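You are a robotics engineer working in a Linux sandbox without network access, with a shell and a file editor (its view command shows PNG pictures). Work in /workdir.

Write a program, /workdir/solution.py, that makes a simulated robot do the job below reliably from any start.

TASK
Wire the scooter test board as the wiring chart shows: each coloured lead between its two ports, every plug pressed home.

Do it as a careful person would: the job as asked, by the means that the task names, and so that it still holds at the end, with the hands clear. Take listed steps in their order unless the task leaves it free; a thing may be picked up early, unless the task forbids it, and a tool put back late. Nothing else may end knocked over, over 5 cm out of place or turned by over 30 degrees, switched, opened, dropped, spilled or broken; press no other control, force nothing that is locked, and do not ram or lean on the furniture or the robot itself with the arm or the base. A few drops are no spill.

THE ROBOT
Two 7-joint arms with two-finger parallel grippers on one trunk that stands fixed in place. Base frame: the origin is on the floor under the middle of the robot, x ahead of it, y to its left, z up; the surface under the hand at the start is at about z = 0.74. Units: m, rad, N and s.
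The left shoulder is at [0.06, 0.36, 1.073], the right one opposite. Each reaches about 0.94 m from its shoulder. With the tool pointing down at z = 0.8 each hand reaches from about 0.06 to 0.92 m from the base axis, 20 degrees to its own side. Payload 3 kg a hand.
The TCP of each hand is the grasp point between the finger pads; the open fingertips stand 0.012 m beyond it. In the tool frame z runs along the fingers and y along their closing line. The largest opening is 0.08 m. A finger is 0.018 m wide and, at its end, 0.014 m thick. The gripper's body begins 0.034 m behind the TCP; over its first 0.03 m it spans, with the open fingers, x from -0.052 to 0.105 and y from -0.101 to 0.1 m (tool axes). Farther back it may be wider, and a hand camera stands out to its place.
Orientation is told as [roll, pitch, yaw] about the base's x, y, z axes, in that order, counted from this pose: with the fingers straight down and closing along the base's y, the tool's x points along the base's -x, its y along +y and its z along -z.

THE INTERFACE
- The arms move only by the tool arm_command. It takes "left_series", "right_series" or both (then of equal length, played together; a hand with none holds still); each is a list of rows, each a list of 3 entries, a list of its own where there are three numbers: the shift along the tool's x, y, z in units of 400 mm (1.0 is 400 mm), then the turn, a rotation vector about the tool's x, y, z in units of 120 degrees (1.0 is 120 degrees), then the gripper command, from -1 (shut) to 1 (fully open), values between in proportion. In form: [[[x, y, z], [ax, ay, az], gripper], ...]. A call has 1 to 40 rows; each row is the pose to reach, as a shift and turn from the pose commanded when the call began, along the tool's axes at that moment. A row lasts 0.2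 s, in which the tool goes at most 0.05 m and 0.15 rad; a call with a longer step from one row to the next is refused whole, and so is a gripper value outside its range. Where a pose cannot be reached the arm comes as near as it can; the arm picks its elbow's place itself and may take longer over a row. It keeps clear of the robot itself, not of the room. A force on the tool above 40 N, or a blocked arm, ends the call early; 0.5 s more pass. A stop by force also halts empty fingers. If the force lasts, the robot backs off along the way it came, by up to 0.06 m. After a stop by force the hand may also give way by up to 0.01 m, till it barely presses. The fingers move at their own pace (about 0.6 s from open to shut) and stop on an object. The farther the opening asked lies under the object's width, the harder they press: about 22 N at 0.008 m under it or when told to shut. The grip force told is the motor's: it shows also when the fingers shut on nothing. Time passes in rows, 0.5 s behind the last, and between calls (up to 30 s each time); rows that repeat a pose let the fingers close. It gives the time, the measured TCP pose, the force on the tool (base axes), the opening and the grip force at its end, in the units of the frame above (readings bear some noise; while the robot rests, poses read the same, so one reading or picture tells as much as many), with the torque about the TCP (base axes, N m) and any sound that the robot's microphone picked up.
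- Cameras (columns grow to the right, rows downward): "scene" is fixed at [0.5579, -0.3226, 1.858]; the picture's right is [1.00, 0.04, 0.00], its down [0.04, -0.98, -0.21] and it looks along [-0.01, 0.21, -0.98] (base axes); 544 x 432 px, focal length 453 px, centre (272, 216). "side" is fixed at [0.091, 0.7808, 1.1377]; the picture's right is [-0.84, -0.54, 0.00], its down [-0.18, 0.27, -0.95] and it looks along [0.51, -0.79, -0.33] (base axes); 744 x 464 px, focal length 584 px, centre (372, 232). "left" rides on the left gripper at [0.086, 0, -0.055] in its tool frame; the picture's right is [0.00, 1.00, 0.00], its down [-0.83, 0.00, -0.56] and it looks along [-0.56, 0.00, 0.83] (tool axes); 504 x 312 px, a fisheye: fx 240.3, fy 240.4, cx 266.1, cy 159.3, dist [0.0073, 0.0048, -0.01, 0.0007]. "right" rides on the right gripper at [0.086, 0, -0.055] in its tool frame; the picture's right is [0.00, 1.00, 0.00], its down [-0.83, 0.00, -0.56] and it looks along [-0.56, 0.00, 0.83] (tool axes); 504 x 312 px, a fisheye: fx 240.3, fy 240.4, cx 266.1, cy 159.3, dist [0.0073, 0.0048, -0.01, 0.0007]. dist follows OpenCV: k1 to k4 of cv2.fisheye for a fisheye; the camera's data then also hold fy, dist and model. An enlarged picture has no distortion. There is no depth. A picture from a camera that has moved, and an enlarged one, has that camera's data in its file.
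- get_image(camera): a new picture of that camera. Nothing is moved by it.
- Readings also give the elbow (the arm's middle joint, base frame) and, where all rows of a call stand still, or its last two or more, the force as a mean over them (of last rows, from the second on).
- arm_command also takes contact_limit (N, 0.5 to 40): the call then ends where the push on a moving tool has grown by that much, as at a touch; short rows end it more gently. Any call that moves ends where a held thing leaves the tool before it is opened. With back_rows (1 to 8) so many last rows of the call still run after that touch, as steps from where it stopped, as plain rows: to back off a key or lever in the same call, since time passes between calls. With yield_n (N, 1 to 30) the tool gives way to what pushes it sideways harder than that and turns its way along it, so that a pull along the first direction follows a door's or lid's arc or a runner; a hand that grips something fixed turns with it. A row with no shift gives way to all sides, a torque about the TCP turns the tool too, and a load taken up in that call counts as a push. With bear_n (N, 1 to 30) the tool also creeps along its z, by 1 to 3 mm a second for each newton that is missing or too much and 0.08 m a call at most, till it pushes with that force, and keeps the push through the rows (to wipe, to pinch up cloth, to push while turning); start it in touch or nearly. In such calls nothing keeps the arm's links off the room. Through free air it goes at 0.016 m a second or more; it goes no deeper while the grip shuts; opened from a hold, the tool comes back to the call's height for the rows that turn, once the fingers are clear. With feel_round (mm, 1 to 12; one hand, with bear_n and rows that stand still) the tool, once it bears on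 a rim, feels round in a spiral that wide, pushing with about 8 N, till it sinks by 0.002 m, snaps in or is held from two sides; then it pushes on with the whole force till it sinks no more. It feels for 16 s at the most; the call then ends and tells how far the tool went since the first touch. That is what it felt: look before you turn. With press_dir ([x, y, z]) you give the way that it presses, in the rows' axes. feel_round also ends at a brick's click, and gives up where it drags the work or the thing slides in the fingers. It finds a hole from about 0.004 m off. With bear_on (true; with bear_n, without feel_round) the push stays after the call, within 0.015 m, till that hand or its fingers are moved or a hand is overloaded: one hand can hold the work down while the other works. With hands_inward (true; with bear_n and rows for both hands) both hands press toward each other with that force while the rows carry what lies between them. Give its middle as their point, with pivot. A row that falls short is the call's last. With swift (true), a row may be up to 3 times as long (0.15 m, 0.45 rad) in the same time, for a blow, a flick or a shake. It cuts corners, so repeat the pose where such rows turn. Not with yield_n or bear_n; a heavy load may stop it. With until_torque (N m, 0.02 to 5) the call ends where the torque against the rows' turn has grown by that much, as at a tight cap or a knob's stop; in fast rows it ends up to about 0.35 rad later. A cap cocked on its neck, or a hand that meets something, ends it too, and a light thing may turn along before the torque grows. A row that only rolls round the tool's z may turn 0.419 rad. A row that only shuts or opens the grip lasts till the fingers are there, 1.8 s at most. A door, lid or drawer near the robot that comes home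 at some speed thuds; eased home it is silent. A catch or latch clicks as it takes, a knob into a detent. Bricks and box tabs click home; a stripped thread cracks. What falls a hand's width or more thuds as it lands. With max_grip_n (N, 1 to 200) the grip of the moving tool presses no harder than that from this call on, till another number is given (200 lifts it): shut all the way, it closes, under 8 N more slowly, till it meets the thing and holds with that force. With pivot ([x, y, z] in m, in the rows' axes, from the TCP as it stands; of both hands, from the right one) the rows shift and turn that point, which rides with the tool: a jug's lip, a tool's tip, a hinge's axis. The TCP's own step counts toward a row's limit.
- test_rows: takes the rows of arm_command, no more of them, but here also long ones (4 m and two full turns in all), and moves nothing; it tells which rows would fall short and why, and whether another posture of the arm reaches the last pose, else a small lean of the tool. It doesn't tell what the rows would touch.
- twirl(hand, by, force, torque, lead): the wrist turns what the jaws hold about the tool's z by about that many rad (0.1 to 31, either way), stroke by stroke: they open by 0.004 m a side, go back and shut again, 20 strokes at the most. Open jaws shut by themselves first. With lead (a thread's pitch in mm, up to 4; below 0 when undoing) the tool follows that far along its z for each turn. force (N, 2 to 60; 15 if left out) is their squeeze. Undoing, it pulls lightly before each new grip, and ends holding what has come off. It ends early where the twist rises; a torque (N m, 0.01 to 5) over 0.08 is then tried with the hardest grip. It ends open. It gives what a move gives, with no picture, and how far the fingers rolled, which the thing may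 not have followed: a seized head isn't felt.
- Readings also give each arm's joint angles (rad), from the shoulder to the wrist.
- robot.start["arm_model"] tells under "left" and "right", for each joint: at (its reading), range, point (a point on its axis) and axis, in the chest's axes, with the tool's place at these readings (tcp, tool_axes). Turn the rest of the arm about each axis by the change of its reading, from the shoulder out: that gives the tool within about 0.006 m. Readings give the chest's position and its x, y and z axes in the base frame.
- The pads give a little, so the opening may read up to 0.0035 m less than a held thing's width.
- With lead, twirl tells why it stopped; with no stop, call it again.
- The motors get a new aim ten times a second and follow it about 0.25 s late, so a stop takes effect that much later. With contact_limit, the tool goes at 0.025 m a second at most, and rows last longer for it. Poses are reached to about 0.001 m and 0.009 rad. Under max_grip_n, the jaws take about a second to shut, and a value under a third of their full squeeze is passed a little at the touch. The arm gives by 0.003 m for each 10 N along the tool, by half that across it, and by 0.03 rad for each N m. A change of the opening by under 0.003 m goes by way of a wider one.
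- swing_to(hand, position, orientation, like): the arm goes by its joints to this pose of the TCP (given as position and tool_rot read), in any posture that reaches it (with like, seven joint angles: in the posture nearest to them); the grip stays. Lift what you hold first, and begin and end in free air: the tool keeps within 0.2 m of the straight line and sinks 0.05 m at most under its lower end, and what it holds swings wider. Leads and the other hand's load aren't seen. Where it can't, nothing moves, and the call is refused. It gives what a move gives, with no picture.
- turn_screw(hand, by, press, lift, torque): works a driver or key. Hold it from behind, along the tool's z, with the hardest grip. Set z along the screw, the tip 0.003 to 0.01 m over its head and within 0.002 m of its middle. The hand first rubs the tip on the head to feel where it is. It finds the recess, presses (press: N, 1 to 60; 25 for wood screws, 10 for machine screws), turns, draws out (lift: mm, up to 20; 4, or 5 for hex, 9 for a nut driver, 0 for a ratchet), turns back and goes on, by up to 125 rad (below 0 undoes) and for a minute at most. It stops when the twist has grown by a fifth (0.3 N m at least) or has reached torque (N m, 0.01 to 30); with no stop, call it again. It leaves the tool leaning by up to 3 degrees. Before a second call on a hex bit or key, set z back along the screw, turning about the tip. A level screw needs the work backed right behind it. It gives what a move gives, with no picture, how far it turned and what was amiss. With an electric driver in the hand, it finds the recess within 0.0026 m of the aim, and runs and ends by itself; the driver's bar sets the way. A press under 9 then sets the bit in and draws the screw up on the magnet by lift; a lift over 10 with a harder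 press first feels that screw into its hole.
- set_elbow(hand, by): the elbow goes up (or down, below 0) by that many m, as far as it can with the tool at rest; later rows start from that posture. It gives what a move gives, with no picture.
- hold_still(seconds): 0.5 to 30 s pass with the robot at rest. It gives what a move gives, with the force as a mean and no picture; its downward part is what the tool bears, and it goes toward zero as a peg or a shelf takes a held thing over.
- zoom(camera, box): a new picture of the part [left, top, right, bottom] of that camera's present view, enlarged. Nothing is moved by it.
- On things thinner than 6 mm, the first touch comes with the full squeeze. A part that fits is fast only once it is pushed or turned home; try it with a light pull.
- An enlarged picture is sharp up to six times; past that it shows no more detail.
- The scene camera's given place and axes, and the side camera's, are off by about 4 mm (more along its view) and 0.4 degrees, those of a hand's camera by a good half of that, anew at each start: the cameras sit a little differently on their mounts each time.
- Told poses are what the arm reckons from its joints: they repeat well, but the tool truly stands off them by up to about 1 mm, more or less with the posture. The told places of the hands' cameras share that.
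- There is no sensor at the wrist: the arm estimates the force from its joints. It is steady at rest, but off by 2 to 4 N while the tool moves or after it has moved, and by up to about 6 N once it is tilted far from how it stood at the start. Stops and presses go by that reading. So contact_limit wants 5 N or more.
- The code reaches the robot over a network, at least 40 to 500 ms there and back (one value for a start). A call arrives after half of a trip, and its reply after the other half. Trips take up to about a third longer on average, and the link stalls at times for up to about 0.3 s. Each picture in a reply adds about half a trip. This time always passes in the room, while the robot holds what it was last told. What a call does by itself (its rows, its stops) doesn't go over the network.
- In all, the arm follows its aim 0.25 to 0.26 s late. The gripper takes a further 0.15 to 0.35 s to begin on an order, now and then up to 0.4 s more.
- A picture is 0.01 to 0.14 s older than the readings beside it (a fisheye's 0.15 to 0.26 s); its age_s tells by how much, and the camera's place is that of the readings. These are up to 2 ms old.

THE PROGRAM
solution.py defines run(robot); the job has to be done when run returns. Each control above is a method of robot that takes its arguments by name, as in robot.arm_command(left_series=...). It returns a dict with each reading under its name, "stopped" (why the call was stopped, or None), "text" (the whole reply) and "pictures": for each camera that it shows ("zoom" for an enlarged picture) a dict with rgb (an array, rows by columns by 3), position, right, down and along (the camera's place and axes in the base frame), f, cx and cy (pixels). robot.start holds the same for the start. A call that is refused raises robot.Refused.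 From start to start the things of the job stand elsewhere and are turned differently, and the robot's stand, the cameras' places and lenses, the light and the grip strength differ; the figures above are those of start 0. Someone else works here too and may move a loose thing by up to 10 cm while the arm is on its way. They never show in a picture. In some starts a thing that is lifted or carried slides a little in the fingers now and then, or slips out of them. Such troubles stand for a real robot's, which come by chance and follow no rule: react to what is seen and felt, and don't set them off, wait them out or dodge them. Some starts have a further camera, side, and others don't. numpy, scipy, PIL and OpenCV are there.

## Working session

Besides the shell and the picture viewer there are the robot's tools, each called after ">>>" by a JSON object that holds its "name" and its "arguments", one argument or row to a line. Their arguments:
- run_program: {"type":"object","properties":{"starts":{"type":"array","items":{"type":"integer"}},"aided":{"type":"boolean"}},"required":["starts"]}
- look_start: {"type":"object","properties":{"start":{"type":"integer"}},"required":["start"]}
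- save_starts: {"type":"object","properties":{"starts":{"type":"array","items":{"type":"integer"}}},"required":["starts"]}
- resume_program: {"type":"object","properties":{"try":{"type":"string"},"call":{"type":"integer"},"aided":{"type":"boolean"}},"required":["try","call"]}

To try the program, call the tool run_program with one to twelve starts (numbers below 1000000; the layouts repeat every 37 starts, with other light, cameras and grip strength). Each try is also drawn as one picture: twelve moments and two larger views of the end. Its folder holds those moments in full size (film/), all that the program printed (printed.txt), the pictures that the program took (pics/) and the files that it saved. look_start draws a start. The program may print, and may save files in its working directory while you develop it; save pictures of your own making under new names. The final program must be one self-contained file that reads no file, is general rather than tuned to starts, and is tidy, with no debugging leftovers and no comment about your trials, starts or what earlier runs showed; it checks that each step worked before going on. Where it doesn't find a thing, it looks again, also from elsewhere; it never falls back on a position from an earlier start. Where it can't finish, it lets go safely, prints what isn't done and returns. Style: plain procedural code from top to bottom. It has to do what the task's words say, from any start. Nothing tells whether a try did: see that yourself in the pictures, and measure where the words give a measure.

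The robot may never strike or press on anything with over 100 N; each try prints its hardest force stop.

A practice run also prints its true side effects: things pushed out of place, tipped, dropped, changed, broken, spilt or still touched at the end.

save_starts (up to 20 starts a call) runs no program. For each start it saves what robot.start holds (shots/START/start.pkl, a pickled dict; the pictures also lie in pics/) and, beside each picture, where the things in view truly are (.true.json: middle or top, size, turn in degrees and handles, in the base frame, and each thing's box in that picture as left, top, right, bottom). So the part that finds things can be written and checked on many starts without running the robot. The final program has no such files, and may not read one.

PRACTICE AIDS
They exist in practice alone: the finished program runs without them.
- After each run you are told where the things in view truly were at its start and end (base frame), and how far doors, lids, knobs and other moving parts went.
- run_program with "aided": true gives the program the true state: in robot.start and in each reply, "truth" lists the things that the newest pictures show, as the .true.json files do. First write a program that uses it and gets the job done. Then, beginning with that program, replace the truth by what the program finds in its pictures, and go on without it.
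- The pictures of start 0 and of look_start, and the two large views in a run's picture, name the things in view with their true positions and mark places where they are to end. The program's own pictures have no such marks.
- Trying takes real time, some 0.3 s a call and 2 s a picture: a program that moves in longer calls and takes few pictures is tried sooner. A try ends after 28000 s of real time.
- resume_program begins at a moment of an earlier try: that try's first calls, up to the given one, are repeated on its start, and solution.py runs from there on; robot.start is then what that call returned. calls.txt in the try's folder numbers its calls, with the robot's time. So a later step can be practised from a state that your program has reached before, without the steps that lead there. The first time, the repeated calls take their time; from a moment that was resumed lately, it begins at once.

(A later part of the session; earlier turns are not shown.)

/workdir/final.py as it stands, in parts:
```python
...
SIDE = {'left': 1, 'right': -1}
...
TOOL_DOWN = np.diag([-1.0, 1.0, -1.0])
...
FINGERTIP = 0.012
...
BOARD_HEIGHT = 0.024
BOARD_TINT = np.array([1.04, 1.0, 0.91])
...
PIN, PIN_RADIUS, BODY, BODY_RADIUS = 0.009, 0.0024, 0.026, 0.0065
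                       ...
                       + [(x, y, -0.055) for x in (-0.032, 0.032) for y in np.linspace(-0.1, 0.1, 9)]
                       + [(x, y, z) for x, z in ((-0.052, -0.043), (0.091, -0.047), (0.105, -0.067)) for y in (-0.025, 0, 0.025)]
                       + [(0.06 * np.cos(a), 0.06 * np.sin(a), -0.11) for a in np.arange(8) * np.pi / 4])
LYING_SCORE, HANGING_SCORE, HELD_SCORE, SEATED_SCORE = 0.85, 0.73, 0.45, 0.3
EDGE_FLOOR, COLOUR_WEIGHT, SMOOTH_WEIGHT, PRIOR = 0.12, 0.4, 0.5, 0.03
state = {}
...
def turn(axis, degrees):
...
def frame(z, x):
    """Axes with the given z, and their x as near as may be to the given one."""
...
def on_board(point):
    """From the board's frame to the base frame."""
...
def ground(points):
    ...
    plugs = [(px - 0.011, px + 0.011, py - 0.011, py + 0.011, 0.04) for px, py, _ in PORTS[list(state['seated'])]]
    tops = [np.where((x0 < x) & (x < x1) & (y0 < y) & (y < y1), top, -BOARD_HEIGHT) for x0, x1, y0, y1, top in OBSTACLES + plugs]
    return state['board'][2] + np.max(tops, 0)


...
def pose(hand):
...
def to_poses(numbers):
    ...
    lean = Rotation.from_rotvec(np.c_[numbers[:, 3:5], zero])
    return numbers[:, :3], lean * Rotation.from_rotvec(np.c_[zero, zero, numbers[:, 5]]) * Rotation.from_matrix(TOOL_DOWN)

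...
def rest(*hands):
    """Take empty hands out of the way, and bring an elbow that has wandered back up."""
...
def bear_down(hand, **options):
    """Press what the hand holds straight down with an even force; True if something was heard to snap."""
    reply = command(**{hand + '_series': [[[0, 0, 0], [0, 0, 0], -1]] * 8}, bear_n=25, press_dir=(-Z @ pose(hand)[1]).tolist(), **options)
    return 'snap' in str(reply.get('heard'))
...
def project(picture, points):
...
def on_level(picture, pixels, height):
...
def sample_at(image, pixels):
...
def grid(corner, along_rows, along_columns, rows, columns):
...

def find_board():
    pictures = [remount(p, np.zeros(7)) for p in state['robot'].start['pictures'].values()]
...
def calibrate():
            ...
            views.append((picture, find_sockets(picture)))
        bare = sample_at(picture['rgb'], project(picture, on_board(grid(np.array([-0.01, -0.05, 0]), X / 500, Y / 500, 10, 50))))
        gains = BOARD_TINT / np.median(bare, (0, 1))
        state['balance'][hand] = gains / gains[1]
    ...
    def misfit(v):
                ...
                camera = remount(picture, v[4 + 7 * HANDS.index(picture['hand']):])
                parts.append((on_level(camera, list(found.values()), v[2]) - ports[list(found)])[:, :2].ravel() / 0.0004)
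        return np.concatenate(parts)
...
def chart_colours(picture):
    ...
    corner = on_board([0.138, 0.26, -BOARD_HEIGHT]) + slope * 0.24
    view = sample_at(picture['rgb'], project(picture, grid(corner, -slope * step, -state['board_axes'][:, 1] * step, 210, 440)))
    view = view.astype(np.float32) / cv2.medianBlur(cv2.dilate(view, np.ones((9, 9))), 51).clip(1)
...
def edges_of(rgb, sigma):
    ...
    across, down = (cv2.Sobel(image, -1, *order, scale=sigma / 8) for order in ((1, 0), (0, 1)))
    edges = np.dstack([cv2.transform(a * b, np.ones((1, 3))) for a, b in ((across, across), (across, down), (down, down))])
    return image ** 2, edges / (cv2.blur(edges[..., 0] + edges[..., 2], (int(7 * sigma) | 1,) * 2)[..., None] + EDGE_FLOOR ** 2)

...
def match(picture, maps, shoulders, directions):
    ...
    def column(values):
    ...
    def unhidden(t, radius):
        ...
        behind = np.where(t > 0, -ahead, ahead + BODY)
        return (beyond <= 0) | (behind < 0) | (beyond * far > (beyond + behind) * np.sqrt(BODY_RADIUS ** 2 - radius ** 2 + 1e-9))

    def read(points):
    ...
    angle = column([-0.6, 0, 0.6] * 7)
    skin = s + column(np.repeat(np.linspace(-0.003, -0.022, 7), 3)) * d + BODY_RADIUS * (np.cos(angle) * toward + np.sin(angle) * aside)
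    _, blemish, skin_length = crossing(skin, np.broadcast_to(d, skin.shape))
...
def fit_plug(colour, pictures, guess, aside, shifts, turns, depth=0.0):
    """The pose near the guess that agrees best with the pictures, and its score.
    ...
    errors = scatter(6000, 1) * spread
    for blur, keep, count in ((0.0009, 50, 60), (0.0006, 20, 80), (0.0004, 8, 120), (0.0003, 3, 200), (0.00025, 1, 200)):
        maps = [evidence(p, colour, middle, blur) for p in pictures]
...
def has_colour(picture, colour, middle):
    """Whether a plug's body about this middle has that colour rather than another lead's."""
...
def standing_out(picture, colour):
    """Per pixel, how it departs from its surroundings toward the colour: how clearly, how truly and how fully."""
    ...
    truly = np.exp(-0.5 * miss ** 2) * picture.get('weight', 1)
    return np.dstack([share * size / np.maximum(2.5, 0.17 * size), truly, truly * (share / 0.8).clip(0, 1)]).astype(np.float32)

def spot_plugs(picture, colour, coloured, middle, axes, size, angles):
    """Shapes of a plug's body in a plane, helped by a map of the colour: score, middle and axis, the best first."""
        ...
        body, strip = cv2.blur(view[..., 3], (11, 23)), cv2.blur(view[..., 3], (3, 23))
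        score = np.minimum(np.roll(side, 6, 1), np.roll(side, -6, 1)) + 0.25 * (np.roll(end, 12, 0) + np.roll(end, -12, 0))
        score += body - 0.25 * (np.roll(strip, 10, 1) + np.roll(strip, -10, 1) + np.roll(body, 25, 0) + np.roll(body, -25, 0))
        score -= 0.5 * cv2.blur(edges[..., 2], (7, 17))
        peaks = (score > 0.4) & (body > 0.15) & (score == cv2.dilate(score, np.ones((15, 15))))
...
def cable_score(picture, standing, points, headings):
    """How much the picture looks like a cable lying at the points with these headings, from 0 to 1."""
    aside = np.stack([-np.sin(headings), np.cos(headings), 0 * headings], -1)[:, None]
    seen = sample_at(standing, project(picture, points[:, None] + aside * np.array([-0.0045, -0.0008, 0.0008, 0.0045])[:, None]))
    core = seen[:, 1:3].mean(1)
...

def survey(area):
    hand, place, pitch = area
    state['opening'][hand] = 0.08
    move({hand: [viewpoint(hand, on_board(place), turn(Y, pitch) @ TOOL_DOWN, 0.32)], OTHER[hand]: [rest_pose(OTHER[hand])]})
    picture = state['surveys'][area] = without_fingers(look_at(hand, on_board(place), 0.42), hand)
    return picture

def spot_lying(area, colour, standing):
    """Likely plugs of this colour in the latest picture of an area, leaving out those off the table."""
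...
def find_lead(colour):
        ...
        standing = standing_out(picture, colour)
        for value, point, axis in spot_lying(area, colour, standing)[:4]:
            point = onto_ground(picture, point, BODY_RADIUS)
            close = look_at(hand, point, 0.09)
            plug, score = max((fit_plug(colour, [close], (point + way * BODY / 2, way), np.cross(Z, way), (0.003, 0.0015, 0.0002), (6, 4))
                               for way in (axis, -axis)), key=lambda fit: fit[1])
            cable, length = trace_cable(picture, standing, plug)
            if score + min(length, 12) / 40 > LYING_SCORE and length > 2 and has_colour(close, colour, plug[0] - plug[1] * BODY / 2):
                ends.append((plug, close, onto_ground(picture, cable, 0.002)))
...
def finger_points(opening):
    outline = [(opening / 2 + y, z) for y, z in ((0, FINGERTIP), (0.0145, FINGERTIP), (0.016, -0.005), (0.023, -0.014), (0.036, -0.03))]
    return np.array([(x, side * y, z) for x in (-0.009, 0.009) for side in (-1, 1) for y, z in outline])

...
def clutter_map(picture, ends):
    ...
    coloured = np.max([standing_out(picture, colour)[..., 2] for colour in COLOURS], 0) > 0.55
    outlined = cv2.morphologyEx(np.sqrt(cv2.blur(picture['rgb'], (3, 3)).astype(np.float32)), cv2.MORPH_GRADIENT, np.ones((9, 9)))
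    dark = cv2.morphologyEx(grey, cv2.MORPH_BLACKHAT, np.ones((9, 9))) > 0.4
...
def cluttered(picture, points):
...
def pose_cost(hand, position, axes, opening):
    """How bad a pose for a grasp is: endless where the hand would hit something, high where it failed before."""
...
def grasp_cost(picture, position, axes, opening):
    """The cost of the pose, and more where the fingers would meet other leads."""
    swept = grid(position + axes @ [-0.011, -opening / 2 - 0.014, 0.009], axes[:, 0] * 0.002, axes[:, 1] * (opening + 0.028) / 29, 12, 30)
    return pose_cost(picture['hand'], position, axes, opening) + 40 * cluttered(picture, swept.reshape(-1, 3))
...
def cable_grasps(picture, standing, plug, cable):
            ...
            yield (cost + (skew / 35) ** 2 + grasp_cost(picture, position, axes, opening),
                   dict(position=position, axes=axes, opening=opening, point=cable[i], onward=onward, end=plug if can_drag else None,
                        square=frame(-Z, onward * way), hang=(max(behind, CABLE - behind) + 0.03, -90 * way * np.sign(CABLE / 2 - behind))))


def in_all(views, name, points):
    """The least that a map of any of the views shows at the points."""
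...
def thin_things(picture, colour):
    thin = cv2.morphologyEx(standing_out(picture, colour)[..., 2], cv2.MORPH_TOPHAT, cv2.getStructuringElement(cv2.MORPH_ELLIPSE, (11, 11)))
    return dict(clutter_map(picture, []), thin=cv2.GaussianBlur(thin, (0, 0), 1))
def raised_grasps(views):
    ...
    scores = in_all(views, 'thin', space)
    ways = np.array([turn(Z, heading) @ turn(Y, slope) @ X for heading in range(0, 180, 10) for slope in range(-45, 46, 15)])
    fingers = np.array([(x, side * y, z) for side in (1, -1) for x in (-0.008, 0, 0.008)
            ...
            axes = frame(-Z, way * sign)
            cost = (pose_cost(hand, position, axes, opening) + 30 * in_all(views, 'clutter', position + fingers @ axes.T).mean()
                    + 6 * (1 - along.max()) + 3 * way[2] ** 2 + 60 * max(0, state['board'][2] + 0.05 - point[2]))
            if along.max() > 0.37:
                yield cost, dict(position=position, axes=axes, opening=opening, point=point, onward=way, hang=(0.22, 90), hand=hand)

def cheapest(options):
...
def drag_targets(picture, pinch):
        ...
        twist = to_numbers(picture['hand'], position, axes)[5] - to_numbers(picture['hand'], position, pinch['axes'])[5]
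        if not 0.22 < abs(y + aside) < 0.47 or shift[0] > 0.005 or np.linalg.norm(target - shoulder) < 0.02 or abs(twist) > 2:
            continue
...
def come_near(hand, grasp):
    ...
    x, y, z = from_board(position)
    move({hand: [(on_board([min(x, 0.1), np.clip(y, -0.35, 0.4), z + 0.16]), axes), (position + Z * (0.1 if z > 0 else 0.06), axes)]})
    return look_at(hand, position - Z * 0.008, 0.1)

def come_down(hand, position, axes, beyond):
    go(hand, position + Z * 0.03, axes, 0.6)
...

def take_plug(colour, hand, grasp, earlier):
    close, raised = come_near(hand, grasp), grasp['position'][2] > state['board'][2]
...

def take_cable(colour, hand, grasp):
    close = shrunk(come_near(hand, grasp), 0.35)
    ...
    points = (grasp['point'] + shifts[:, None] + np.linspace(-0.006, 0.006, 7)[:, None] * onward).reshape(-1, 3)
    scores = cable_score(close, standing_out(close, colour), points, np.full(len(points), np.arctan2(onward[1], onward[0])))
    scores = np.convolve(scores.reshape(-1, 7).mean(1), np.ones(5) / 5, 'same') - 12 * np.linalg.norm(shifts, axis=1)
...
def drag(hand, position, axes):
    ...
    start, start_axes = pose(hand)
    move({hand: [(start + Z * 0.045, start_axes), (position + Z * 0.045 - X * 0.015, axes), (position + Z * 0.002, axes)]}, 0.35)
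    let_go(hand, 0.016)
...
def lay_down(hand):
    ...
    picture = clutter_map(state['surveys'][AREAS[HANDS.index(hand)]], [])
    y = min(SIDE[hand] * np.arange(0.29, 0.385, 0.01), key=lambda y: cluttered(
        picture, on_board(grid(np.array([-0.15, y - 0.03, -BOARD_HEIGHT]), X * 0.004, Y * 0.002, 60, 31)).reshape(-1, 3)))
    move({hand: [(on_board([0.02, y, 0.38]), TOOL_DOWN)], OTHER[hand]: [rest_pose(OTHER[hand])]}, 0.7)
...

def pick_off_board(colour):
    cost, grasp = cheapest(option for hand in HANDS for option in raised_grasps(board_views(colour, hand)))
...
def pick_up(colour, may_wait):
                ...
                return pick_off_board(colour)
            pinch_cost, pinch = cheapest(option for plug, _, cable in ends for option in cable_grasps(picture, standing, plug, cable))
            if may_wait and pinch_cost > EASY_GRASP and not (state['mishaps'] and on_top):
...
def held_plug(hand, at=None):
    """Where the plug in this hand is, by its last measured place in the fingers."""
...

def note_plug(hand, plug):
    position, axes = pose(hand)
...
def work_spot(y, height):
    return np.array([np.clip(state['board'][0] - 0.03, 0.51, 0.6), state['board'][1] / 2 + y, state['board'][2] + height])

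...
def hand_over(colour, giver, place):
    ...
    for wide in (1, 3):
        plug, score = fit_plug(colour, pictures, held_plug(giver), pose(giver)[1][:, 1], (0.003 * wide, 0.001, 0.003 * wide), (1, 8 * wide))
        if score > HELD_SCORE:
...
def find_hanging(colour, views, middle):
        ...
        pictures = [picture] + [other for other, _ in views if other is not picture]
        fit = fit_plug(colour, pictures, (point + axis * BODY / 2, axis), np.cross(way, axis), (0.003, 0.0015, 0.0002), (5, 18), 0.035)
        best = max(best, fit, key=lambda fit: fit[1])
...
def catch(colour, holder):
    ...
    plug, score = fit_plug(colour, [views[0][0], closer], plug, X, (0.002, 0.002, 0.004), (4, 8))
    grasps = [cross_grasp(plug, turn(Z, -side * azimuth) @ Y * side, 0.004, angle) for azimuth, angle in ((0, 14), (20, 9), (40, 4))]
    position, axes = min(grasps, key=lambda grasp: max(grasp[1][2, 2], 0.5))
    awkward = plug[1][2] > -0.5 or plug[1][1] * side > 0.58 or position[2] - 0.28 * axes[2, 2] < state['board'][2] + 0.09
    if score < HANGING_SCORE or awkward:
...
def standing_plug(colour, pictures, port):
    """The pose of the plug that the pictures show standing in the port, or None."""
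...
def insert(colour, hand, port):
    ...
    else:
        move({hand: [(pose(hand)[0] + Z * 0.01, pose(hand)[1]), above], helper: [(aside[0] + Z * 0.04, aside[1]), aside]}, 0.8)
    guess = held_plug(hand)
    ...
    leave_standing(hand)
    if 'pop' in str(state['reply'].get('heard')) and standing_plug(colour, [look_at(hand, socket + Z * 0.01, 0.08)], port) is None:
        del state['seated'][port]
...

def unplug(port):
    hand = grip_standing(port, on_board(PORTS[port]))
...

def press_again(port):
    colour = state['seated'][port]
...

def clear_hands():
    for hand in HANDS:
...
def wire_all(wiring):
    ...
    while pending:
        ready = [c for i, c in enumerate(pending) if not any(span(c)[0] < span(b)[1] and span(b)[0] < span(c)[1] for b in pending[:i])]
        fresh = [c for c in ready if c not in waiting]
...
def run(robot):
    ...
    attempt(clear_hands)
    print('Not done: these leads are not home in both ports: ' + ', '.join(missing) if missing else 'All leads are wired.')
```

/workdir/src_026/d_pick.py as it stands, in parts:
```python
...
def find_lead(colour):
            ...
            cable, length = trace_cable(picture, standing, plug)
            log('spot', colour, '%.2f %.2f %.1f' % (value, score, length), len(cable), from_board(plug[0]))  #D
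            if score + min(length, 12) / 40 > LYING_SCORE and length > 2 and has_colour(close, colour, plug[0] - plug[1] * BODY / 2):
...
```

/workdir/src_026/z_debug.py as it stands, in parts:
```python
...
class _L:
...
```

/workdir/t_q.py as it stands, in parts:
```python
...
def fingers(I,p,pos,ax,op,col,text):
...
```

```bash
cd /workdir; cp final.py /tmp/final_before.py
python3 - <<'E'
import glob
files=['src/%s.py'%n for n in 'a_base b_board c_plug d_pick e_flow'.split()]
def sub(a,b):
    hits=[f for f in files if a in open(f).read()]
    assert len(hits)==1,(a,hits); s=open(hits[0]).read(); assert s.count(a)==1,(a,s.count(a)); open(hits[0],'w').write(s.replace(a,b))
def brk(before,after,n):
    sub(before+' '+after, before+'\n'+' '*n+after)
brk("(0.091, -0.047), (0.105, -0.067))","for y in (-0.025, 0, 0.025)]",26)
brk("top, -BOARD_HEIGHT)","for x0, x1, y0, y1, top in",12)
sub("    return numbers[:, :3], lean * Rotation.from_rotvec(np.c_[zero, zero, numbers[:, 5]]) * Rotation.from_matrix(TOOL_DOWN)",
    "    twist = Rotation.from_rotvec(np.c_[zero, zero, numbers[:, 5]])\n    return numbers[:, :3], lean * twist * Rotation.from_matrix(TOOL_DOWN)")
brk("* 8}, bear_n=25,","press_dir=",20)
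sub("        bare = sample_at(picture['rgb'], project(picture, on_board(grid(np.array([-0.01, -0.05, 0]), X / 500, Y / 500, 10, 50))))\n        gains = BOARD_TINT / np.median(bare, (0, 1))",
    "        bare = on_board(grid(np.array([-0.01, -0.05, 0]), X / 500, Y / 500, 10, 50))\n        gains = BOARD_TINT / np.median(sample_at(picture['rgb'], project(picture, bare)), (0, 1))")
sub("                parts.append((on_level(camera, list(found.values()), v[2]) - ports[list(found)])[:, :2].ravel() / 0.0004)",
    "                misses = on_level(camera, list(found.values()), v[2]) - ports[list(found)]\n                parts.append(misses[:, :2].ravel() / 0.0004)")
sub("    view = sample_at(picture['rgb'], project(picture, grid(corner, -slope * step, -state['board_axes'][:, 1] * step, 210, 440)))",
    "    sheet = grid(corner, -slope * step, -state['board_axes'][:, 1] * step, 210, 440)\n    view = sample_at(picture['rgb'], project(picture, sheet))")
brk("cv2.transform(a * b, np.ones((1, 3)))","for a, b in",23)
sub("    return image ** 2, edges / (cv2.blur(edges[..., 0] + edges[..., 2], (int(7 * sigma) | 1,) * 2)[..., None] + EDGE_FLOOR ** 2)",
    "    nearby = cv2.blur(edges[..., 0] + edges[..., 2], (int(7 * sigma) | 1,) * 2)\n    return image ** 2, edges / (nearby[..., None] + EDGE_FLOOR ** 2)")
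sub("        return (beyond <= 0) | (behind < 0) | (beyond * far > (beyond + behind) * np.sqrt(BODY_RADIUS ** 2 - radius ** 2 + 1e-9))",
    "        rim = np.sqrt(BODY_RADIUS ** 2 - radius ** 2 + 1e-9)\n        return (beyond <= 0) | (behind < 0) | (beyond * far > (beyond + behind) * rim)")
sub("    skin = s + column(np.repeat(np.linspace(-0.003, -0.022, 7), 3)) * d + BODY_RADIUS * (np.cos(angle) * toward + np.sin(angle) * aside)",
    "    skin = (s + column(np.repeat(np.linspace(-0.003, -0.022, 7), 3)) * d\n            + BODY_RADIUS * (np.cos(angle) * toward + np.sin(angle) * aside))")
brk("(0.0004, 8, 120),","(0.0003, 3, 200)",30)
sub("    return np.dstack([share * size / np.maximum(2.5, 0.17 * size), truly, truly * (share / 0.8).clip(0, 1)]).astype(np.float32)",
    "    clearly = share * size / np.maximum(2.5, 0.17 * size)\n    return np.dstack([clearly, truly, truly * (share / 0.8).clip(0, 1)]).astype(np.float32)")
sub("        score = np.minimum(np.roll(side, 6, 1), np.roll(side, -6, 1)) + 0.25 * (np.roll(end, 12, 0) + np.roll(end, -12, 0))\n        score += body - 0.25 * (np.roll(strip, 10, 1) + np.roll(strip, -10, 1) + np.roll(body, 25, 0) + np.roll(body, -25, 0))\n",
    "        around = np.roll(strip, 10, 1) + np.roll(strip, -10, 1) + np.roll(body, 25, 0) + np.roll(body, -25, 0)\n        score = np.minimum(np.roll(side, 6, 1), np.roll(side, -6, 1))\n        score += 0.25 * (np.roll(end, 12, 0) + np.roll(end, -12, 0))\n        score += body - 0.25 * around\n")
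sub("    seen = sample_at(standing, project(picture, points[:, None] + aside * np.array([-0.0045, -0.0008, 0.0008, 0.0045])[:, None]))",
    "    offsets = np.array([-0.0045, -0.0008, 0.0008, 0.0045])[:, None]\n    seen = sample_at(standing, project(picture, points[:, None] + aside * offsets))")
brk("@ TOOL_DOWN, 0.32)],","OTHER[hand]:",10)
sub("    picture = state['surveys'][area]\n    spots = spot_plugs(picture, colour, standing[..., 2], on_board(area[1]) + Z * BODY_RADIUS, np.eye(3),",
    "    picture, middle = state['surveys'][area], on_board(area[1]) + Z * BODY_RADIUS\n    spots = spot_plugs(picture, colour, standing[..., 2], middle, np.eye(3),")
sub("""            plug, score = max((fit_plug(colour, [close], (point + way * BODY / 2, way), np.cross(Z, way), (0.003, 0.0015, 0.0002), (6, 4))
                               for way in (axis, -axis)), key=lambda fit: fit[1])""",
"""            fits = [fit_plug(colour, [close], (point + way * BODY / 2, way), np.cross(Z, way),
                             (0.003, 0.0015, 0.0002), (6, 4)) for way in (axis, -axis)]
            plug, score = max(fits, key=lambda fit: fit[1])""")
sub("for value, point, axis in spot_lying(area","for _, point, axis in spot_lying(area")
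sub("'%.2f %.2f %.1f' % (value, score, length)","'%.2f %.1f' % (score, length)")
sub("            if score + min(length, 12) / 40 > LYING_SCORE and length > 2 and has_colour(",
    "            likely = score + min(length, 12) / 40 > LYING_SCORE and length > 2\n            if likely and has_colour(")
sub("""    outline = [(opening / 2 + y, z) for y, z in ((0, FINGERTIP), (0.0145, FINGERTIP), (0.016, -0.005), (0.023, -0.014), (0.036, -0.03))]
    return np.array([(x, side * y, z) for x""",
"""    outline = ((0, FINGERTIP), (0.0145, FINGERTIP), (0.016, -0.005), (0.023, -0.014), (0.036, -0.03))
    return np.array([(x, side * (opening / 2 + y), z) for x""")
sub("    outlined = cv2.morphologyEx(np.sqrt(cv2.blur(picture['rgb'], (3, 3)).astype(np.float32)), cv2.MORPH_GRADIENT",
    "    smooth = np.sqrt(cv2.blur(picture['rgb'], (3, 3)).astype(np.float32))\n    outlined = cv2.morphologyEx(smooth, cv2.MORPH_GRADIENT")
brk("-opening / 2 - 0.014, 0.009],","axes[:, 0] * 0.002",17)
sub("""                   dict(position=position, axes=axes, opening=opening, point=cable[i], onward=onward, end=plug if can_drag else None,
                        square=frame(-Z, onward * way), hang=(""",
"""                   dict(position=position, axes=axes, opening=opening, point=cable[i], onward=onward,
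                        end=plug if can_drag else None, square=frame(-Z, onward * way),
                        hang=(""")
sub("    thin = cv2.morphologyEx(standing_out(picture, colour)[..., 2], cv2.MORPH_TOPHAT, cv2.getStructuringElement(cv2.MORPH_ELLIPSE, (11, 11)))",
    "    disc = cv2.getStructuringElement(cv2.MORPH_ELLIPSE, (11, 11))\n    thin = cv2.morphologyEx(standing_out(picture, colour)[..., 2], cv2.MORPH_TOPHAT, disc)")
brk("turn(Y, slope) @ X","for heading in",21)
sub("            cost = (pose_cost(hand, position, axes, opening) + 30 * in_all(views, 'clutter', position + fingers @ axes.T).mean()\n",
    "            clutter = in_all(views, 'clutter', position + fingers @ axes.T).mean()\n            cost = (pose_cost(hand, position, axes, opening) + 30 * clutter\n")
brk("point=point, onward=way,","hang=(0.22, 90)",33)
sub("        if not 0.22 < abs(y + aside) < 0.47 or shift[0] > 0.005 or np.linalg.norm(target - shoulder) < 0.02 or abs(twist) > 2:",
    "        pointless = np.linalg.norm(target - shoulder) < 0.02\n        if pointless or not 0.22 < abs(y + aside) < 0.47 or shift[0] > 0.005 or abs(twist) > 2:")
brk("z + 0.16]), axes),","(position + Z * (0.1 if",17)
sub("    scores = cable_score(close, standing_out(close, colour), points, np.full(len(points), np.arctan2(onward[1], onward[0])))",
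    "    headings = np.full(len(points), np.arctan2(onward[1], onward[0]))\n    scores = cable_score(close, standing_out(close, colour), points, headings)")
brk("- X * 0.015, axes),","(position + Z * 0.002",17)
sub("""    y = min(SIDE[hand] * np.arange(0.29, 0.385, 0.01), key=lambda y: cluttered(
        picture, on_board(grid(np.array([-0.15, y - 0.03, -BOARD_HEIGHT]), X * 0.004, Y * 0.002, 60, 31)).reshape(-1, 3)))""",
"""    strip = grid(np.array([-0.15, -0.03, -BOARD_HEIGHT]), X * 0.004, Y * 0.002, 60, 31).reshape(-1, 3)
    y = min(SIDE[hand] * np.arange(0.29, 0.385, 0.01), key=lambda y: cluttered(picture, on_board(strip + Y * y)))""")
brk("cheapest(option for plug, _, cable in ends","for option in cable_grasps",41)
sub("    return np.array([np.clip(state['board'][0] - 0.03, 0.51, 0.6), state['board'][1] / 2 + y, state['board'][2] + height])",
    "    board = state['board']\n    return np.array([np.clip(board[0] - 0.03, 0.51, 0.6), board[1] / 2 + y, board[2] + height])")
brk("held_plug(giver), pose(giver)[1][:, 1],","(0.003 * wide",31)
brk("axis), np.cross(way, axis),","(0.003, 0.0015, 0.0002), (5, 18)",23)
brk("Y * side, 0.004, angle)","for azimuth, angle",14)
sub("    awkward = plug[1][2] > -0.5 or plug[1][1] * side > 0.58 or position[2] - 0.28 * axes[2, 2] < state['board'][2] + 0.09",
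    "    wrist_height = position[2] - 0.28 * axes[2, 2]\n    awkward = plug[1][2] > -0.5 or plug[1][1] * side > 0.58 or wrist_height < state['board'][2] + 0.09")
brk("pose(hand)[1]), above],","helper: [(aside[0] + Z * 0.04",14)
sub("    if 'pop' in str(state['reply'].get('heard')) and standing_plug(",
    "    popped = 'pop' in str(state['reply'].get('heard'))\n    if popped and standing_plug(")
brk("for i, c in enumerate(pending)","if not any(span",17)
sub("    print('Not done: these leads are not home in both ports: ' + ', '.join(missing) if missing else 'All leads are wired.')",
    "    if missing:\n        print('Not done: these leads are not home in both ports: ' + ', '.join(missing))\n    else:\n        print('All leads are wired.')")
# docstrings
def doc(head,text): sub(head+'\n', head+'\n    """'+text+'"""\n')
doc("def find_board():","Find the board roughly, in the first pictures or else from further places.")
doc("def survey(area):","Take a picture of an area from above.")
doc("def come_down(hand, position, axes, beyond):","Lower the fingers to the grasp, feeling for the table or anything in the way.")
doc("def take_plug(colour, hand, grasp, earlier):","Look at the lying plug again from close by, and take it across the fingers.")
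doc("def take_cable(colour, hand, grasp):","Look at the cable again from close by, and pinch it.")
doc("def pick_off_board(colour):","Lift a lead that has come to lie on the board by its cable.")
doc("def unplug(port):","Pull a plug out, to start afresh with a lead whose other end was lost.")
doc("def press_again(port):","Press on a plug that did not look fully home, and feel how deep it stands.")
doc("def clear_hands():","Open the hands and take them to their places of rest.")
doc("def note_plug(hand, plug):","Keep the plug's place in the fingers, which centre it along their closing line.")
E
./final.sh; awk 'length>120 {print NR": "length": "$0}' final.py; diff /tmp/final_before.py final.py | grep -c '^>'
```

```text
unused ['run']
undefined set()
1471 lines; >120: 0 max 120 
keys ['balance', 'board', 'board_axes', 'catches', 'colour', 'doubtful', 'drags', 'hang', 'hold', 'in_hand', 'lens', 'mishaps', 'misses', 'mount', 'opening', 'reply', 'robot', 'seated', 'surveys', 'tried', 'wiring']
101
```

```bash
cd /workdir; diff /tmp/final_before.py final.py; grep -n '#' final.py | grep -v -- '-----'; cp final.py solution.py; python3 -c "
for l in (16,18,21,22,25,26,28,29,30,31,32,33,34,35,36): print(l, [s for s in range(200,300) if s%37==l])"
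```

```text
60c60,61
<                        + [(x, y, z) for x, z in ((-0.052, -0.043), (0.091, -0.047), (0.105, -0.067)) for y in (-0.025, 0, 0.025)]
---
>                        + [(x, y, z) for x, z in ((-0.052, -0.043), (0.091, -0.047), (0.105, -0.067))
>                           for y in (-0.025, 0, 0.025)]
107c108,109
<     tops = [np.where((x0 < x) & (x < x1) & (y0 < y) & (y < y1), top, -BOARD_HEIGHT) for x0, x1, y0, y1, top in OBSTACLES + plugs]
---
>     tops = [np.where((x0 < x) & (x < x1) & (y0 < y) & (y < y1), top, -BOARD_HEIGHT)
>             for x0, x1, y0, y1, top in OBSTACLES + plugs]
136c138,139
<     return numbers[:, :3], lean * Rotation.from_rotvec(np.c_[zero, zero, numbers[:, 5]]) * Rotation.from_matrix(TOOL_DOWN)
---
>     twist = Rotation.from_rotvec(np.c_[zero, zero, numbers[:, 5]])
>     return numbers[:, :3], lean * twist * Rotation.from_matrix(TOOL_DOWN)
236c239,240
<     reply = command(**{hand + '_series': [[[0, 0, 0], [0, 0, 0], -1]] * 8}, bear_n=25, press_dir=(-Z @ pose(hand)[1]).tolist(), **options)
---
>     reply = command(**{hand + '_series': [[[0, 0, 0], [0, 0, 0], -1]] * 8}, bear_n=25,
>                     press_dir=(-Z @ pose(hand)[1]).tolist(), **options)
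334a339
>     """Find the board roughly, in the first pictures or else from further places."""
396,397c401,402
<         bare = sample_at(picture['rgb'], project(picture, on_board(grid(np.array([-0.01, -0.05, 0]), X / 500, Y / 500, 10, 50))))
<         gains = BOARD_TINT / np.median(bare, (0, 1))
---
>         bare = on_board(grid(np.array([-0.01, -0.05, 0]), X / 500, Y / 500, 10, 50))
>         gains = BOARD_TINT / np.median(sample_at(picture['rgb'], project(picture, bare)), (0, 1))
410c415,416
<                 parts.append((on_level(camera, list(found.values()), v[2]) - ports[list(found)])[:, :2].ravel() / 0.0004)
---
>                 misses = on_level(camera, list(found.values()), v[2]) - ports[list(found)]
>                 parts.append(misses[:, :2].ravel() / 0.0004)
423c429,430
<     view = sample_at(picture['rgb'], project(picture, grid(corner, -slope * step, -state['board_axes'][:, 1] * step, 210, 440)))
---
>     sheet = grid(corner, -slope * step, -state['board_axes'][:, 1] * step, 210, 440)
>     view = sample_at(picture['rgb'], project(picture, sheet))
472,473c479,482
<     edges = np.dstack([cv2.transform(a * b, np.ones((1, 3))) for a, b in ((across, across), (across, down), (down, down))])
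<     return image ** 2, edges / (cv2.blur(edges[..., 0] + edges[..., 2], (int(7 * sigma) | 1,) * 2)[..., None] + EDGE_FLOOR ** 2)
---
>     edges = np.dstack([cv2.transform(a * b, np.ones((1, 3)))
>                        for a, b in ((across, across), (across, down), (down, down))])
>     nearby = cv2.blur(edges[..., 0] + edges[..., 2], (int(7 * sigma) | 1,) * 2)
>     return image ** 2, edges / (nearby[..., None] + EDGE_FLOOR ** 2)
513c522,523
<         return (beyond <= 0) | (behind < 0) | (beyond * far > (beyond + behind) * np.sqrt(BODY_RADIUS ** 2 - radius ** 2 + 1e-9))
---
>         rim = np.sqrt(BODY_RADIUS ** 2 - radius ** 2 + 1e-9)
>         return (beyond <= 0) | (behind < 0) | (beyond * far > (beyond + behind) * rim)
546c556,557
<     skin = s + column(np.repeat(np.linspace(-0.003, -0.022, 7), 3)) * d + BODY_RADIUS * (np.cos(angle) * toward + np.sin(angle) * aside)
---
>     skin = (s + column(np.repeat(np.linspace(-0.003, -0.022, 7), 3)) * d
>             + BODY_RADIUS * (np.cos(angle) * toward + np.sin(angle) * aside))
573c584,585
<     for blur, keep, count in ((0.0009, 50, 60), (0.0006, 20, 80), (0.0004, 8, 120), (0.0003, 3, 200), (0.00025, 1, 200)):
---
>     for blur, keep, count in ((0.0009, 50, 60), (0.0006, 20, 80), (0.0004, 8, 120),
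>                               (0.0003, 3, 200), (0.00025, 1, 200)):
604c616,617
<     return np.dstack([share * size / np.maximum(2.5, 0.17 * size), truly, truly * (share / 0.8).clip(0, 1)]).astype(np.float32)
---
>     clearly = share * size / np.maximum(2.5, 0.17 * size)
>     return np.dstack([clearly, truly, truly * (share / 0.8).clip(0, 1)]).astype(np.float32)
619,620c632,635
<         score = np.minimum(np.roll(side, 6, 1), np.roll(side, -6, 1)) + 0.25 * (np.roll(end, 12, 0) + np.roll(end, -12, 0))
<         score += body - 0.25 * (np.roll(strip, 10, 1) + np.roll(strip, -10, 1) + np.roll(body, 25, 0) + np.roll(body, -25, 0))
---
>         around = np.roll(strip, 10, 1) + np.roll(strip, -10, 1) + np.roll(body, 25, 0) + np.roll(body, -25, 0)
>         score = np.minimum(np.roll(side, 6, 1), np.roll(side, -6, 1))
>         score += 0.25 * (np.roll(end, 12, 0) + np.roll(end, -12, 0))
>         score += body - 0.25 * around
632c647,648
<     seen = sample_at(standing, project(picture, points[:, None] + aside * np.array([-0.0045, -0.0008, 0.0008, 0.0045])[:, None]))
---
>     offsets = np.array([-0.0045, -0.0008, 0.0008, 0.0045])[:, None]
>     seen = sample_at(standing, project(picture, points[:, None] + aside * offsets))
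665a682
>     """Take a picture of an area from above."""
668c685,686
<     move({hand: [viewpoint(hand, on_board(place), turn(Y, pitch) @ TOOL_DOWN, 0.32)], OTHER[hand]: [rest_pose(OTHER[hand])]})
---
>     move({hand: [viewpoint(hand, on_board(place), turn(Y, pitch) @ TOOL_DOWN, 0.32)],
>           OTHER[hand]: [rest_pose(OTHER[hand])]})
675,676c693,694
<     picture = state['surveys'][area]
<     spots = spot_plugs(picture, colour, standing[..., 2], on_board(area[1]) + Z * BODY_RADIUS, np.eye(3), 0.48, range(0, 180, 10))
---
>     picture, middle = state['surveys'][area], on_board(area[1]) + Z * BODY_RADIUS
>     spots = spot_plugs(picture, colour, standing[..., 2], middle, np.eye(3), 0.48, range(0, 180, 10))
699c717
<         for value, point, axis in spot_lying(area, colour, standing)[:4]:
---
>         for _, point, axis in spot_lying(area, colour, standing)[:4]:
702,703c720,722
<             plug, score = max((fit_plug(colour, [close], (point + way * BODY / 2, way), np.cross(Z, way), (0.003, 0.0015, 0.0002), (6, 4))
<                                for way in (axis, -axis)), key=lambda fit: fit[1])
---
>             fits = [fit_plug(colour, [close], (point + way * BODY / 2, way), np.cross(Z, way),
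>                              (0.003, 0.0015, 0.0002), (6, 4)) for way in (axis, -axis)]
>             plug, score = max(fits, key=lambda fit: fit[1])
705c724,725
<             if score + min(length, 12) / 40 > LYING_SCORE and length > 2 and has_colour(close, colour, plug[0] - plug[1] * BODY / 2):
---
>             likely = score + min(length, 12) / 40 > LYING_SCORE and length > 2
>             if likely and has_colour(close, colour, plug[0] - plug[1] * BODY / 2):
721,722c741,742
<     outline = [(opening / 2 + y, z) for y, z in ((0, FINGERTIP), (0.0145, FINGERTIP), (0.016, -0.005), (0.023, -0.014), (0.036, -0.03))]
<     return np.array([(x, side * y, z) for x in (-0.009, 0.009) for side in (-1, 1) for y, z in outline])
---
>     outline = ((0, FINGERTIP), (0.0145, FINGERTIP), (0.016, -0.005), (0.023, -0.014), (0.036, -0.03))
>     return np.array([(x, side * (opening / 2 + y), z) for x in (-0.009, 0.009) for side in (-1, 1) for y, z in outline])
736c756,757
<     outlined = cv2.morphologyEx(np.sqrt(cv2.blur(picture['rgb'], (3, 3)).astype(np.float32)), cv2.MORPH_GRADIENT, np.ones((9, 9)))
---
>     smooth = np.sqrt(cv2.blur(picture['rgb'], (3, 3)).astype(np.float32))
>     outlined = cv2.morphologyEx(smooth, cv2.MORPH_GRADIENT, np.ones((9, 9)))
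764c785,786
<     swept = grid(position + axes @ [-0.011, -opening / 2 - 0.014, 0.009], axes[:, 0] * 0.002, axes[:, 1] * (opening + 0.028) / 29, 12, 30)
---
>     swept = grid(position + axes @ [-0.011, -opening / 2 - 0.014, 0.009],
>                  axes[:, 0] * 0.002, axes[:, 1] * (opening + 0.028) / 29, 12, 30)
790,791c812,814
<                    dict(position=position, axes=axes, opening=opening, point=cable[i], onward=onward, end=plug if can_drag else None,
<                         square=frame(-Z, onward * way), hang=(max(behind, CABLE - behind) + 0.03, -90 * way * np.sign(CABLE / 2 - behind))))
---
>                    dict(position=position, axes=axes, opening=opening, point=cable[i], onward=onward,
>                         end=plug if can_drag else None, square=frame(-Z, onward * way),
>                         hang=(max(behind, CABLE - behind) + 0.03, -90 * way * np.sign(CABLE / 2 - behind))))
813c836,837
<     thin = cv2.morphologyEx(standing_out(picture, colour)[..., 2], cv2.MORPH_TOPHAT, cv2.getStructuringElement(cv2.MORPH_ELLIPSE, (11, 11)))
---
>     disc = cv2.getStructuringElement(cv2.MORPH_ELLIPSE, (11, 11))
>     thin = cv2.morphologyEx(standing_out(picture, colour)[..., 2], cv2.MORPH_TOPHAT, disc)
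823c847,848
<     ways = np.array([turn(Z, heading) @ turn(Y, slope) @ X for heading in range(0, 180, 10) for slope in range(-45, 46, 15)])
---
>     ways = np.array([turn(Z, heading) @ turn(Y, slope) @ X
>                      for heading in range(0, 180, 10) for slope in range(-45, 46, 15)])
832c857,858
<             cost = (pose_cost(hand, position, axes, opening) + 30 * in_all(views, 'clutter', position + fingers @ axes.T).mean()
---
>             clutter = in_all(views, 'clutter', position + fingers @ axes.T).mean()
>             cost = (pose_cost(hand, position, axes, opening) + 30 * clutter
835c861,862
<                 yield cost, dict(position=position, axes=axes, opening=opening, point=point, onward=way, hang=(0.22, 90), hand=hand)
---
>                 yield cost, dict(position=position, axes=axes, opening=opening, point=point, onward=way,
>                                  hang=(0.22, 90), hand=hand)
853c880,881
<         if not 0.22 < abs(y + aside) < 0.47 or shift[0] > 0.005 or np.linalg.norm(target - shoulder) < 0.02 or abs(twist) > 2:
---
>         pointless = np.linalg.norm(target - shoulder) < 0.02
>         if pointless or not 0.22 < abs(y + aside) < 0.47 or shift[0] > 0.005 or abs(twist) > 2:
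866c894,895
<     move({hand: [(on_board([min(x, 0.1), np.clip(y, -0.35, 0.4), z + 0.16]), axes), (position + Z * (0.1 if z > 0 else 0.06), axes)]})
---
>     move({hand: [(on_board([min(x, 0.1), np.clip(y, -0.35, 0.4), z + 0.16]), axes),
>                  (position + Z * (0.1 if z > 0 else 0.06), axes)]})
870a900
>     """Lower the fingers to the grasp, feeling for the table or anything in the way."""
880a911
>     """Look at the lying plug again from close by, and take it across the fingers."""
890a922
>     """Look at the cable again from close by, and pinch it."""
895c927,928
<     scores = cable_score(close, standing_out(close, colour), points, np.full(len(points), np.arctan2(onward[1], onward[0])))
---
>     headings = np.full(len(points), np.arctan2(onward[1], onward[0]))
>     scores = cable_score(close, standing_out(close, colour), points, headings)
907c940,941
<     move({hand: [(start + Z * 0.045, start_axes), (position + Z * 0.045 - X * 0.015, axes), (position + Z * 0.002, axes)]}, 0.35)
---
>     move({hand: [(start + Z * 0.045, start_axes), (position + Z * 0.045 - X * 0.015, axes),
>                  (position + Z * 0.002, axes)]}, 0.35)
926,927c960,961
<     y = min(SIDE[hand] * np.arange(0.29, 0.385, 0.01), key=lambda y: cluttered(
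<         picture, on_board(grid(np.array([-0.15, y - 0.03, -BOARD_HEIGHT]), X * 0.004, Y * 0.002, 60, 31)).reshape(-1, 3)))
---
>     strip = grid(np.array([-0.15, -0.03, -BOARD_HEIGHT]), X * 0.004, Y * 0.002, 60, 31).reshape(-1, 3)
>     y = min(SIDE[hand] * np.arange(0.29, 0.385, 0.01), key=lambda y: cluttered(picture, on_board(strip + Y * y)))
934a969
>     """Lift a lead that has come to lie on the board by its cable."""
953c988,989
<             pinch_cost, pinch = cheapest(option for plug, _, cable in ends for option in cable_grasps(picture, standing, plug, cable))
---
>             pinch_cost, pinch = cheapest(option for plug, _, cable in ends
>                                          for option in cable_grasps(picture, standing, plug, cable))
985a1022
>     """Keep the plug's place in the fingers, which centre it along their closing line."""
1022c1059,1060
<     return np.array([np.clip(state['board'][0] - 0.03, 0.51, 0.6), state['board'][1] / 2 + y, state['board'][2] + height])
---
>     board = state['board']
>     return np.array([np.clip(board[0] - 0.03, 0.51, 0.6), board[1] / 2 + y, board[2] + height])
1048c1086,1087
<         plug, score = fit_plug(colour, pictures, held_plug(giver), pose(giver)[1][:, 1], (0.003 * wide, 0.001, 0.003 * wide), (1, 8 * wide))
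---
>         plug, score = fit_plug(colour, pictures, held_plug(giver), pose(giver)[1][:, 1],
>                                (0.003 * wide, 0.001, 0.003 * wide), (1, 8 * wide))
1086c1125,1126
<         fit = fit_plug(colour, pictures, (point + axis * BODY / 2, axis), np.cross(way, axis), (0.003, 0.0015, 0.0002), (5, 18), 0.035)
---
>         fit = fit_plug(colour, pictures, (point + axis * BODY / 2, axis), np.cross(way, axis),
>                        (0.003, 0.0015, 0.0002), (5, 18), 0.035)
1115c1155,1156
<     grasps = [cross_grasp(plug, turn(Z, -side * azimuth) @ Y * side, 0.004, angle) for azimuth, angle in ((0, 14), (20, 9), (40, 4))]
---
>     grasps = [cross_grasp(plug, turn(Z, -side * azimuth) @ Y * side, 0.004, angle)
>               for azimuth, angle in ((0, 14), (20, 9), (40, 4))]
1117c1158,1159
<     awkward = plug[1][2] > -0.5 or plug[1][1] * side > 0.58 or position[2] - 0.28 * axes[2, 2] < state['board'][2] + 0.09
---
>     wrist_height = position[2] - 0.28 * axes[2, 2]
>     awkward = plug[1][2] > -0.5 or plug[1][1] * side > 0.58 or wrist_height < state['board'][2] + 0.09
1168c1210,1211
<         move({hand: [(pose(hand)[0] + Z * 0.01, pose(hand)[1]), above], helper: [(aside[0] + Z * 0.04, aside[1]), aside]}, 0.8)
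---
>         move({hand: [(pose(hand)[0] + Z * 0.01, pose(hand)[1]), above],
>               helper: [(aside[0] + Z * 0.04, aside[1]), aside]}, 0.8)
1201c1244,1245
<     if 'pop' in str(state['reply'].get('heard')) and standing_plug(colour, [look_at(hand, socket + Z * 0.01, 0.08)], port) is None:
---
>     popped = 'pop' in str(state['reply'].get('heard'))
>     if popped and standing_plug(colour, [look_at(hand, socket + Z * 0.01, 0.08)], port) is None:
1219a1264
>     """Pull a plug out, to start afresh with a lead whose other end was lost."""
1225a1271
>     """Press on a plug that did not look fully home, and feel how deep it stands."""
1314a1361
>     """Open the hands and take them to their places of rest."""
1349c1396,1397
<         ready = [c for i, c in enumerate(pending) if not any(span(c)[0] < span(b)[1] and span(b)[0] < span(c)[1] for b in pending[:i])]
---
>         ready = [c for i, c in enumerate(pending)
>                  if not any(span(c)[0] < span(b)[1] and span(b)[0] < span(c)[1] for b in pending[:i])]
1419c1467,1470
<     print('Not done: these leads are not home in both ports: ' + ', '.join(missing) if missing else 'All leads are wired.')
---
>     if missing:
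>         print('Not done: these leads are not home in both ports: ' + ', '.join(missing))
>     else:
>         print('All leads are wired.')
25:# The board's ports from its middle, x away from the robot: the back row, then the front row.
31:# A plug's pose is its shoulder (where the pin leaves the body) and the way that the pin points.
33:# Stretches of its outline, on the pin, the body and the sleeve: place from the shoulder, radius, length.
39:# Spots where a plug has its colour, and spots beside it where it has not: place, offset to the side, weight.
47:# What stands about the board, in its frame: x from and to, y from and to, and top.
48:OBSTACLES = [(-0.122, 0.122, -0.202, 0.202, 0),         # the board
49:             (-0.108, -0.072, 0.158, 0.19, 0.021),      # its lamp
50:             (-0.12, -0.068, -0.06, 0.123, 0.022),      # regulator and battery
51:             (-0.112, -0.068, -0.142, -0.098, 0.02),    # key switch
52:             (0.068, 0.122, -0.2, 0.16, 0.03),          # stator, CDI unit and coil
53:             (0.13, 1, -0.235, 0.21, 0.06), (0.155, 1, -0.235, 0.21, 0.3),      # the chart
54:             (0.265, 1, -1, 1, 1),                                              # the wall
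55:             (-0.11, -0.03, -1, -0.5, 1), (-1, 1, -1, -0.53, 1),                # the rack
56:             (-0.16, 0.07, 0.525, 1, 0.012), (0.07, 1, 0.515, 1, 0.04)]         # trays and tools
57:# Points on a hand and its wrist, in the tool frame.
676:# Where to look for a lead: the hand, the place in the board's frame and the hand's pitch.
16 [201, 238, 275]
18 [203, 240, 277]
21 [206, 243, 280]
22 [207, 244, 281]
25 [210, 247, 284]
26 [211, 248, 285]
28 [213, 250, 287]
29 [214, 251, 288]
30 [215, 252, 289]
31 [216, 253, 290]
32 [217, 254, 291]
33 [218, 255, 292]
34 [219, 256, 293]
35 [220, 257, 294]
36 [221, 258, 295]
```

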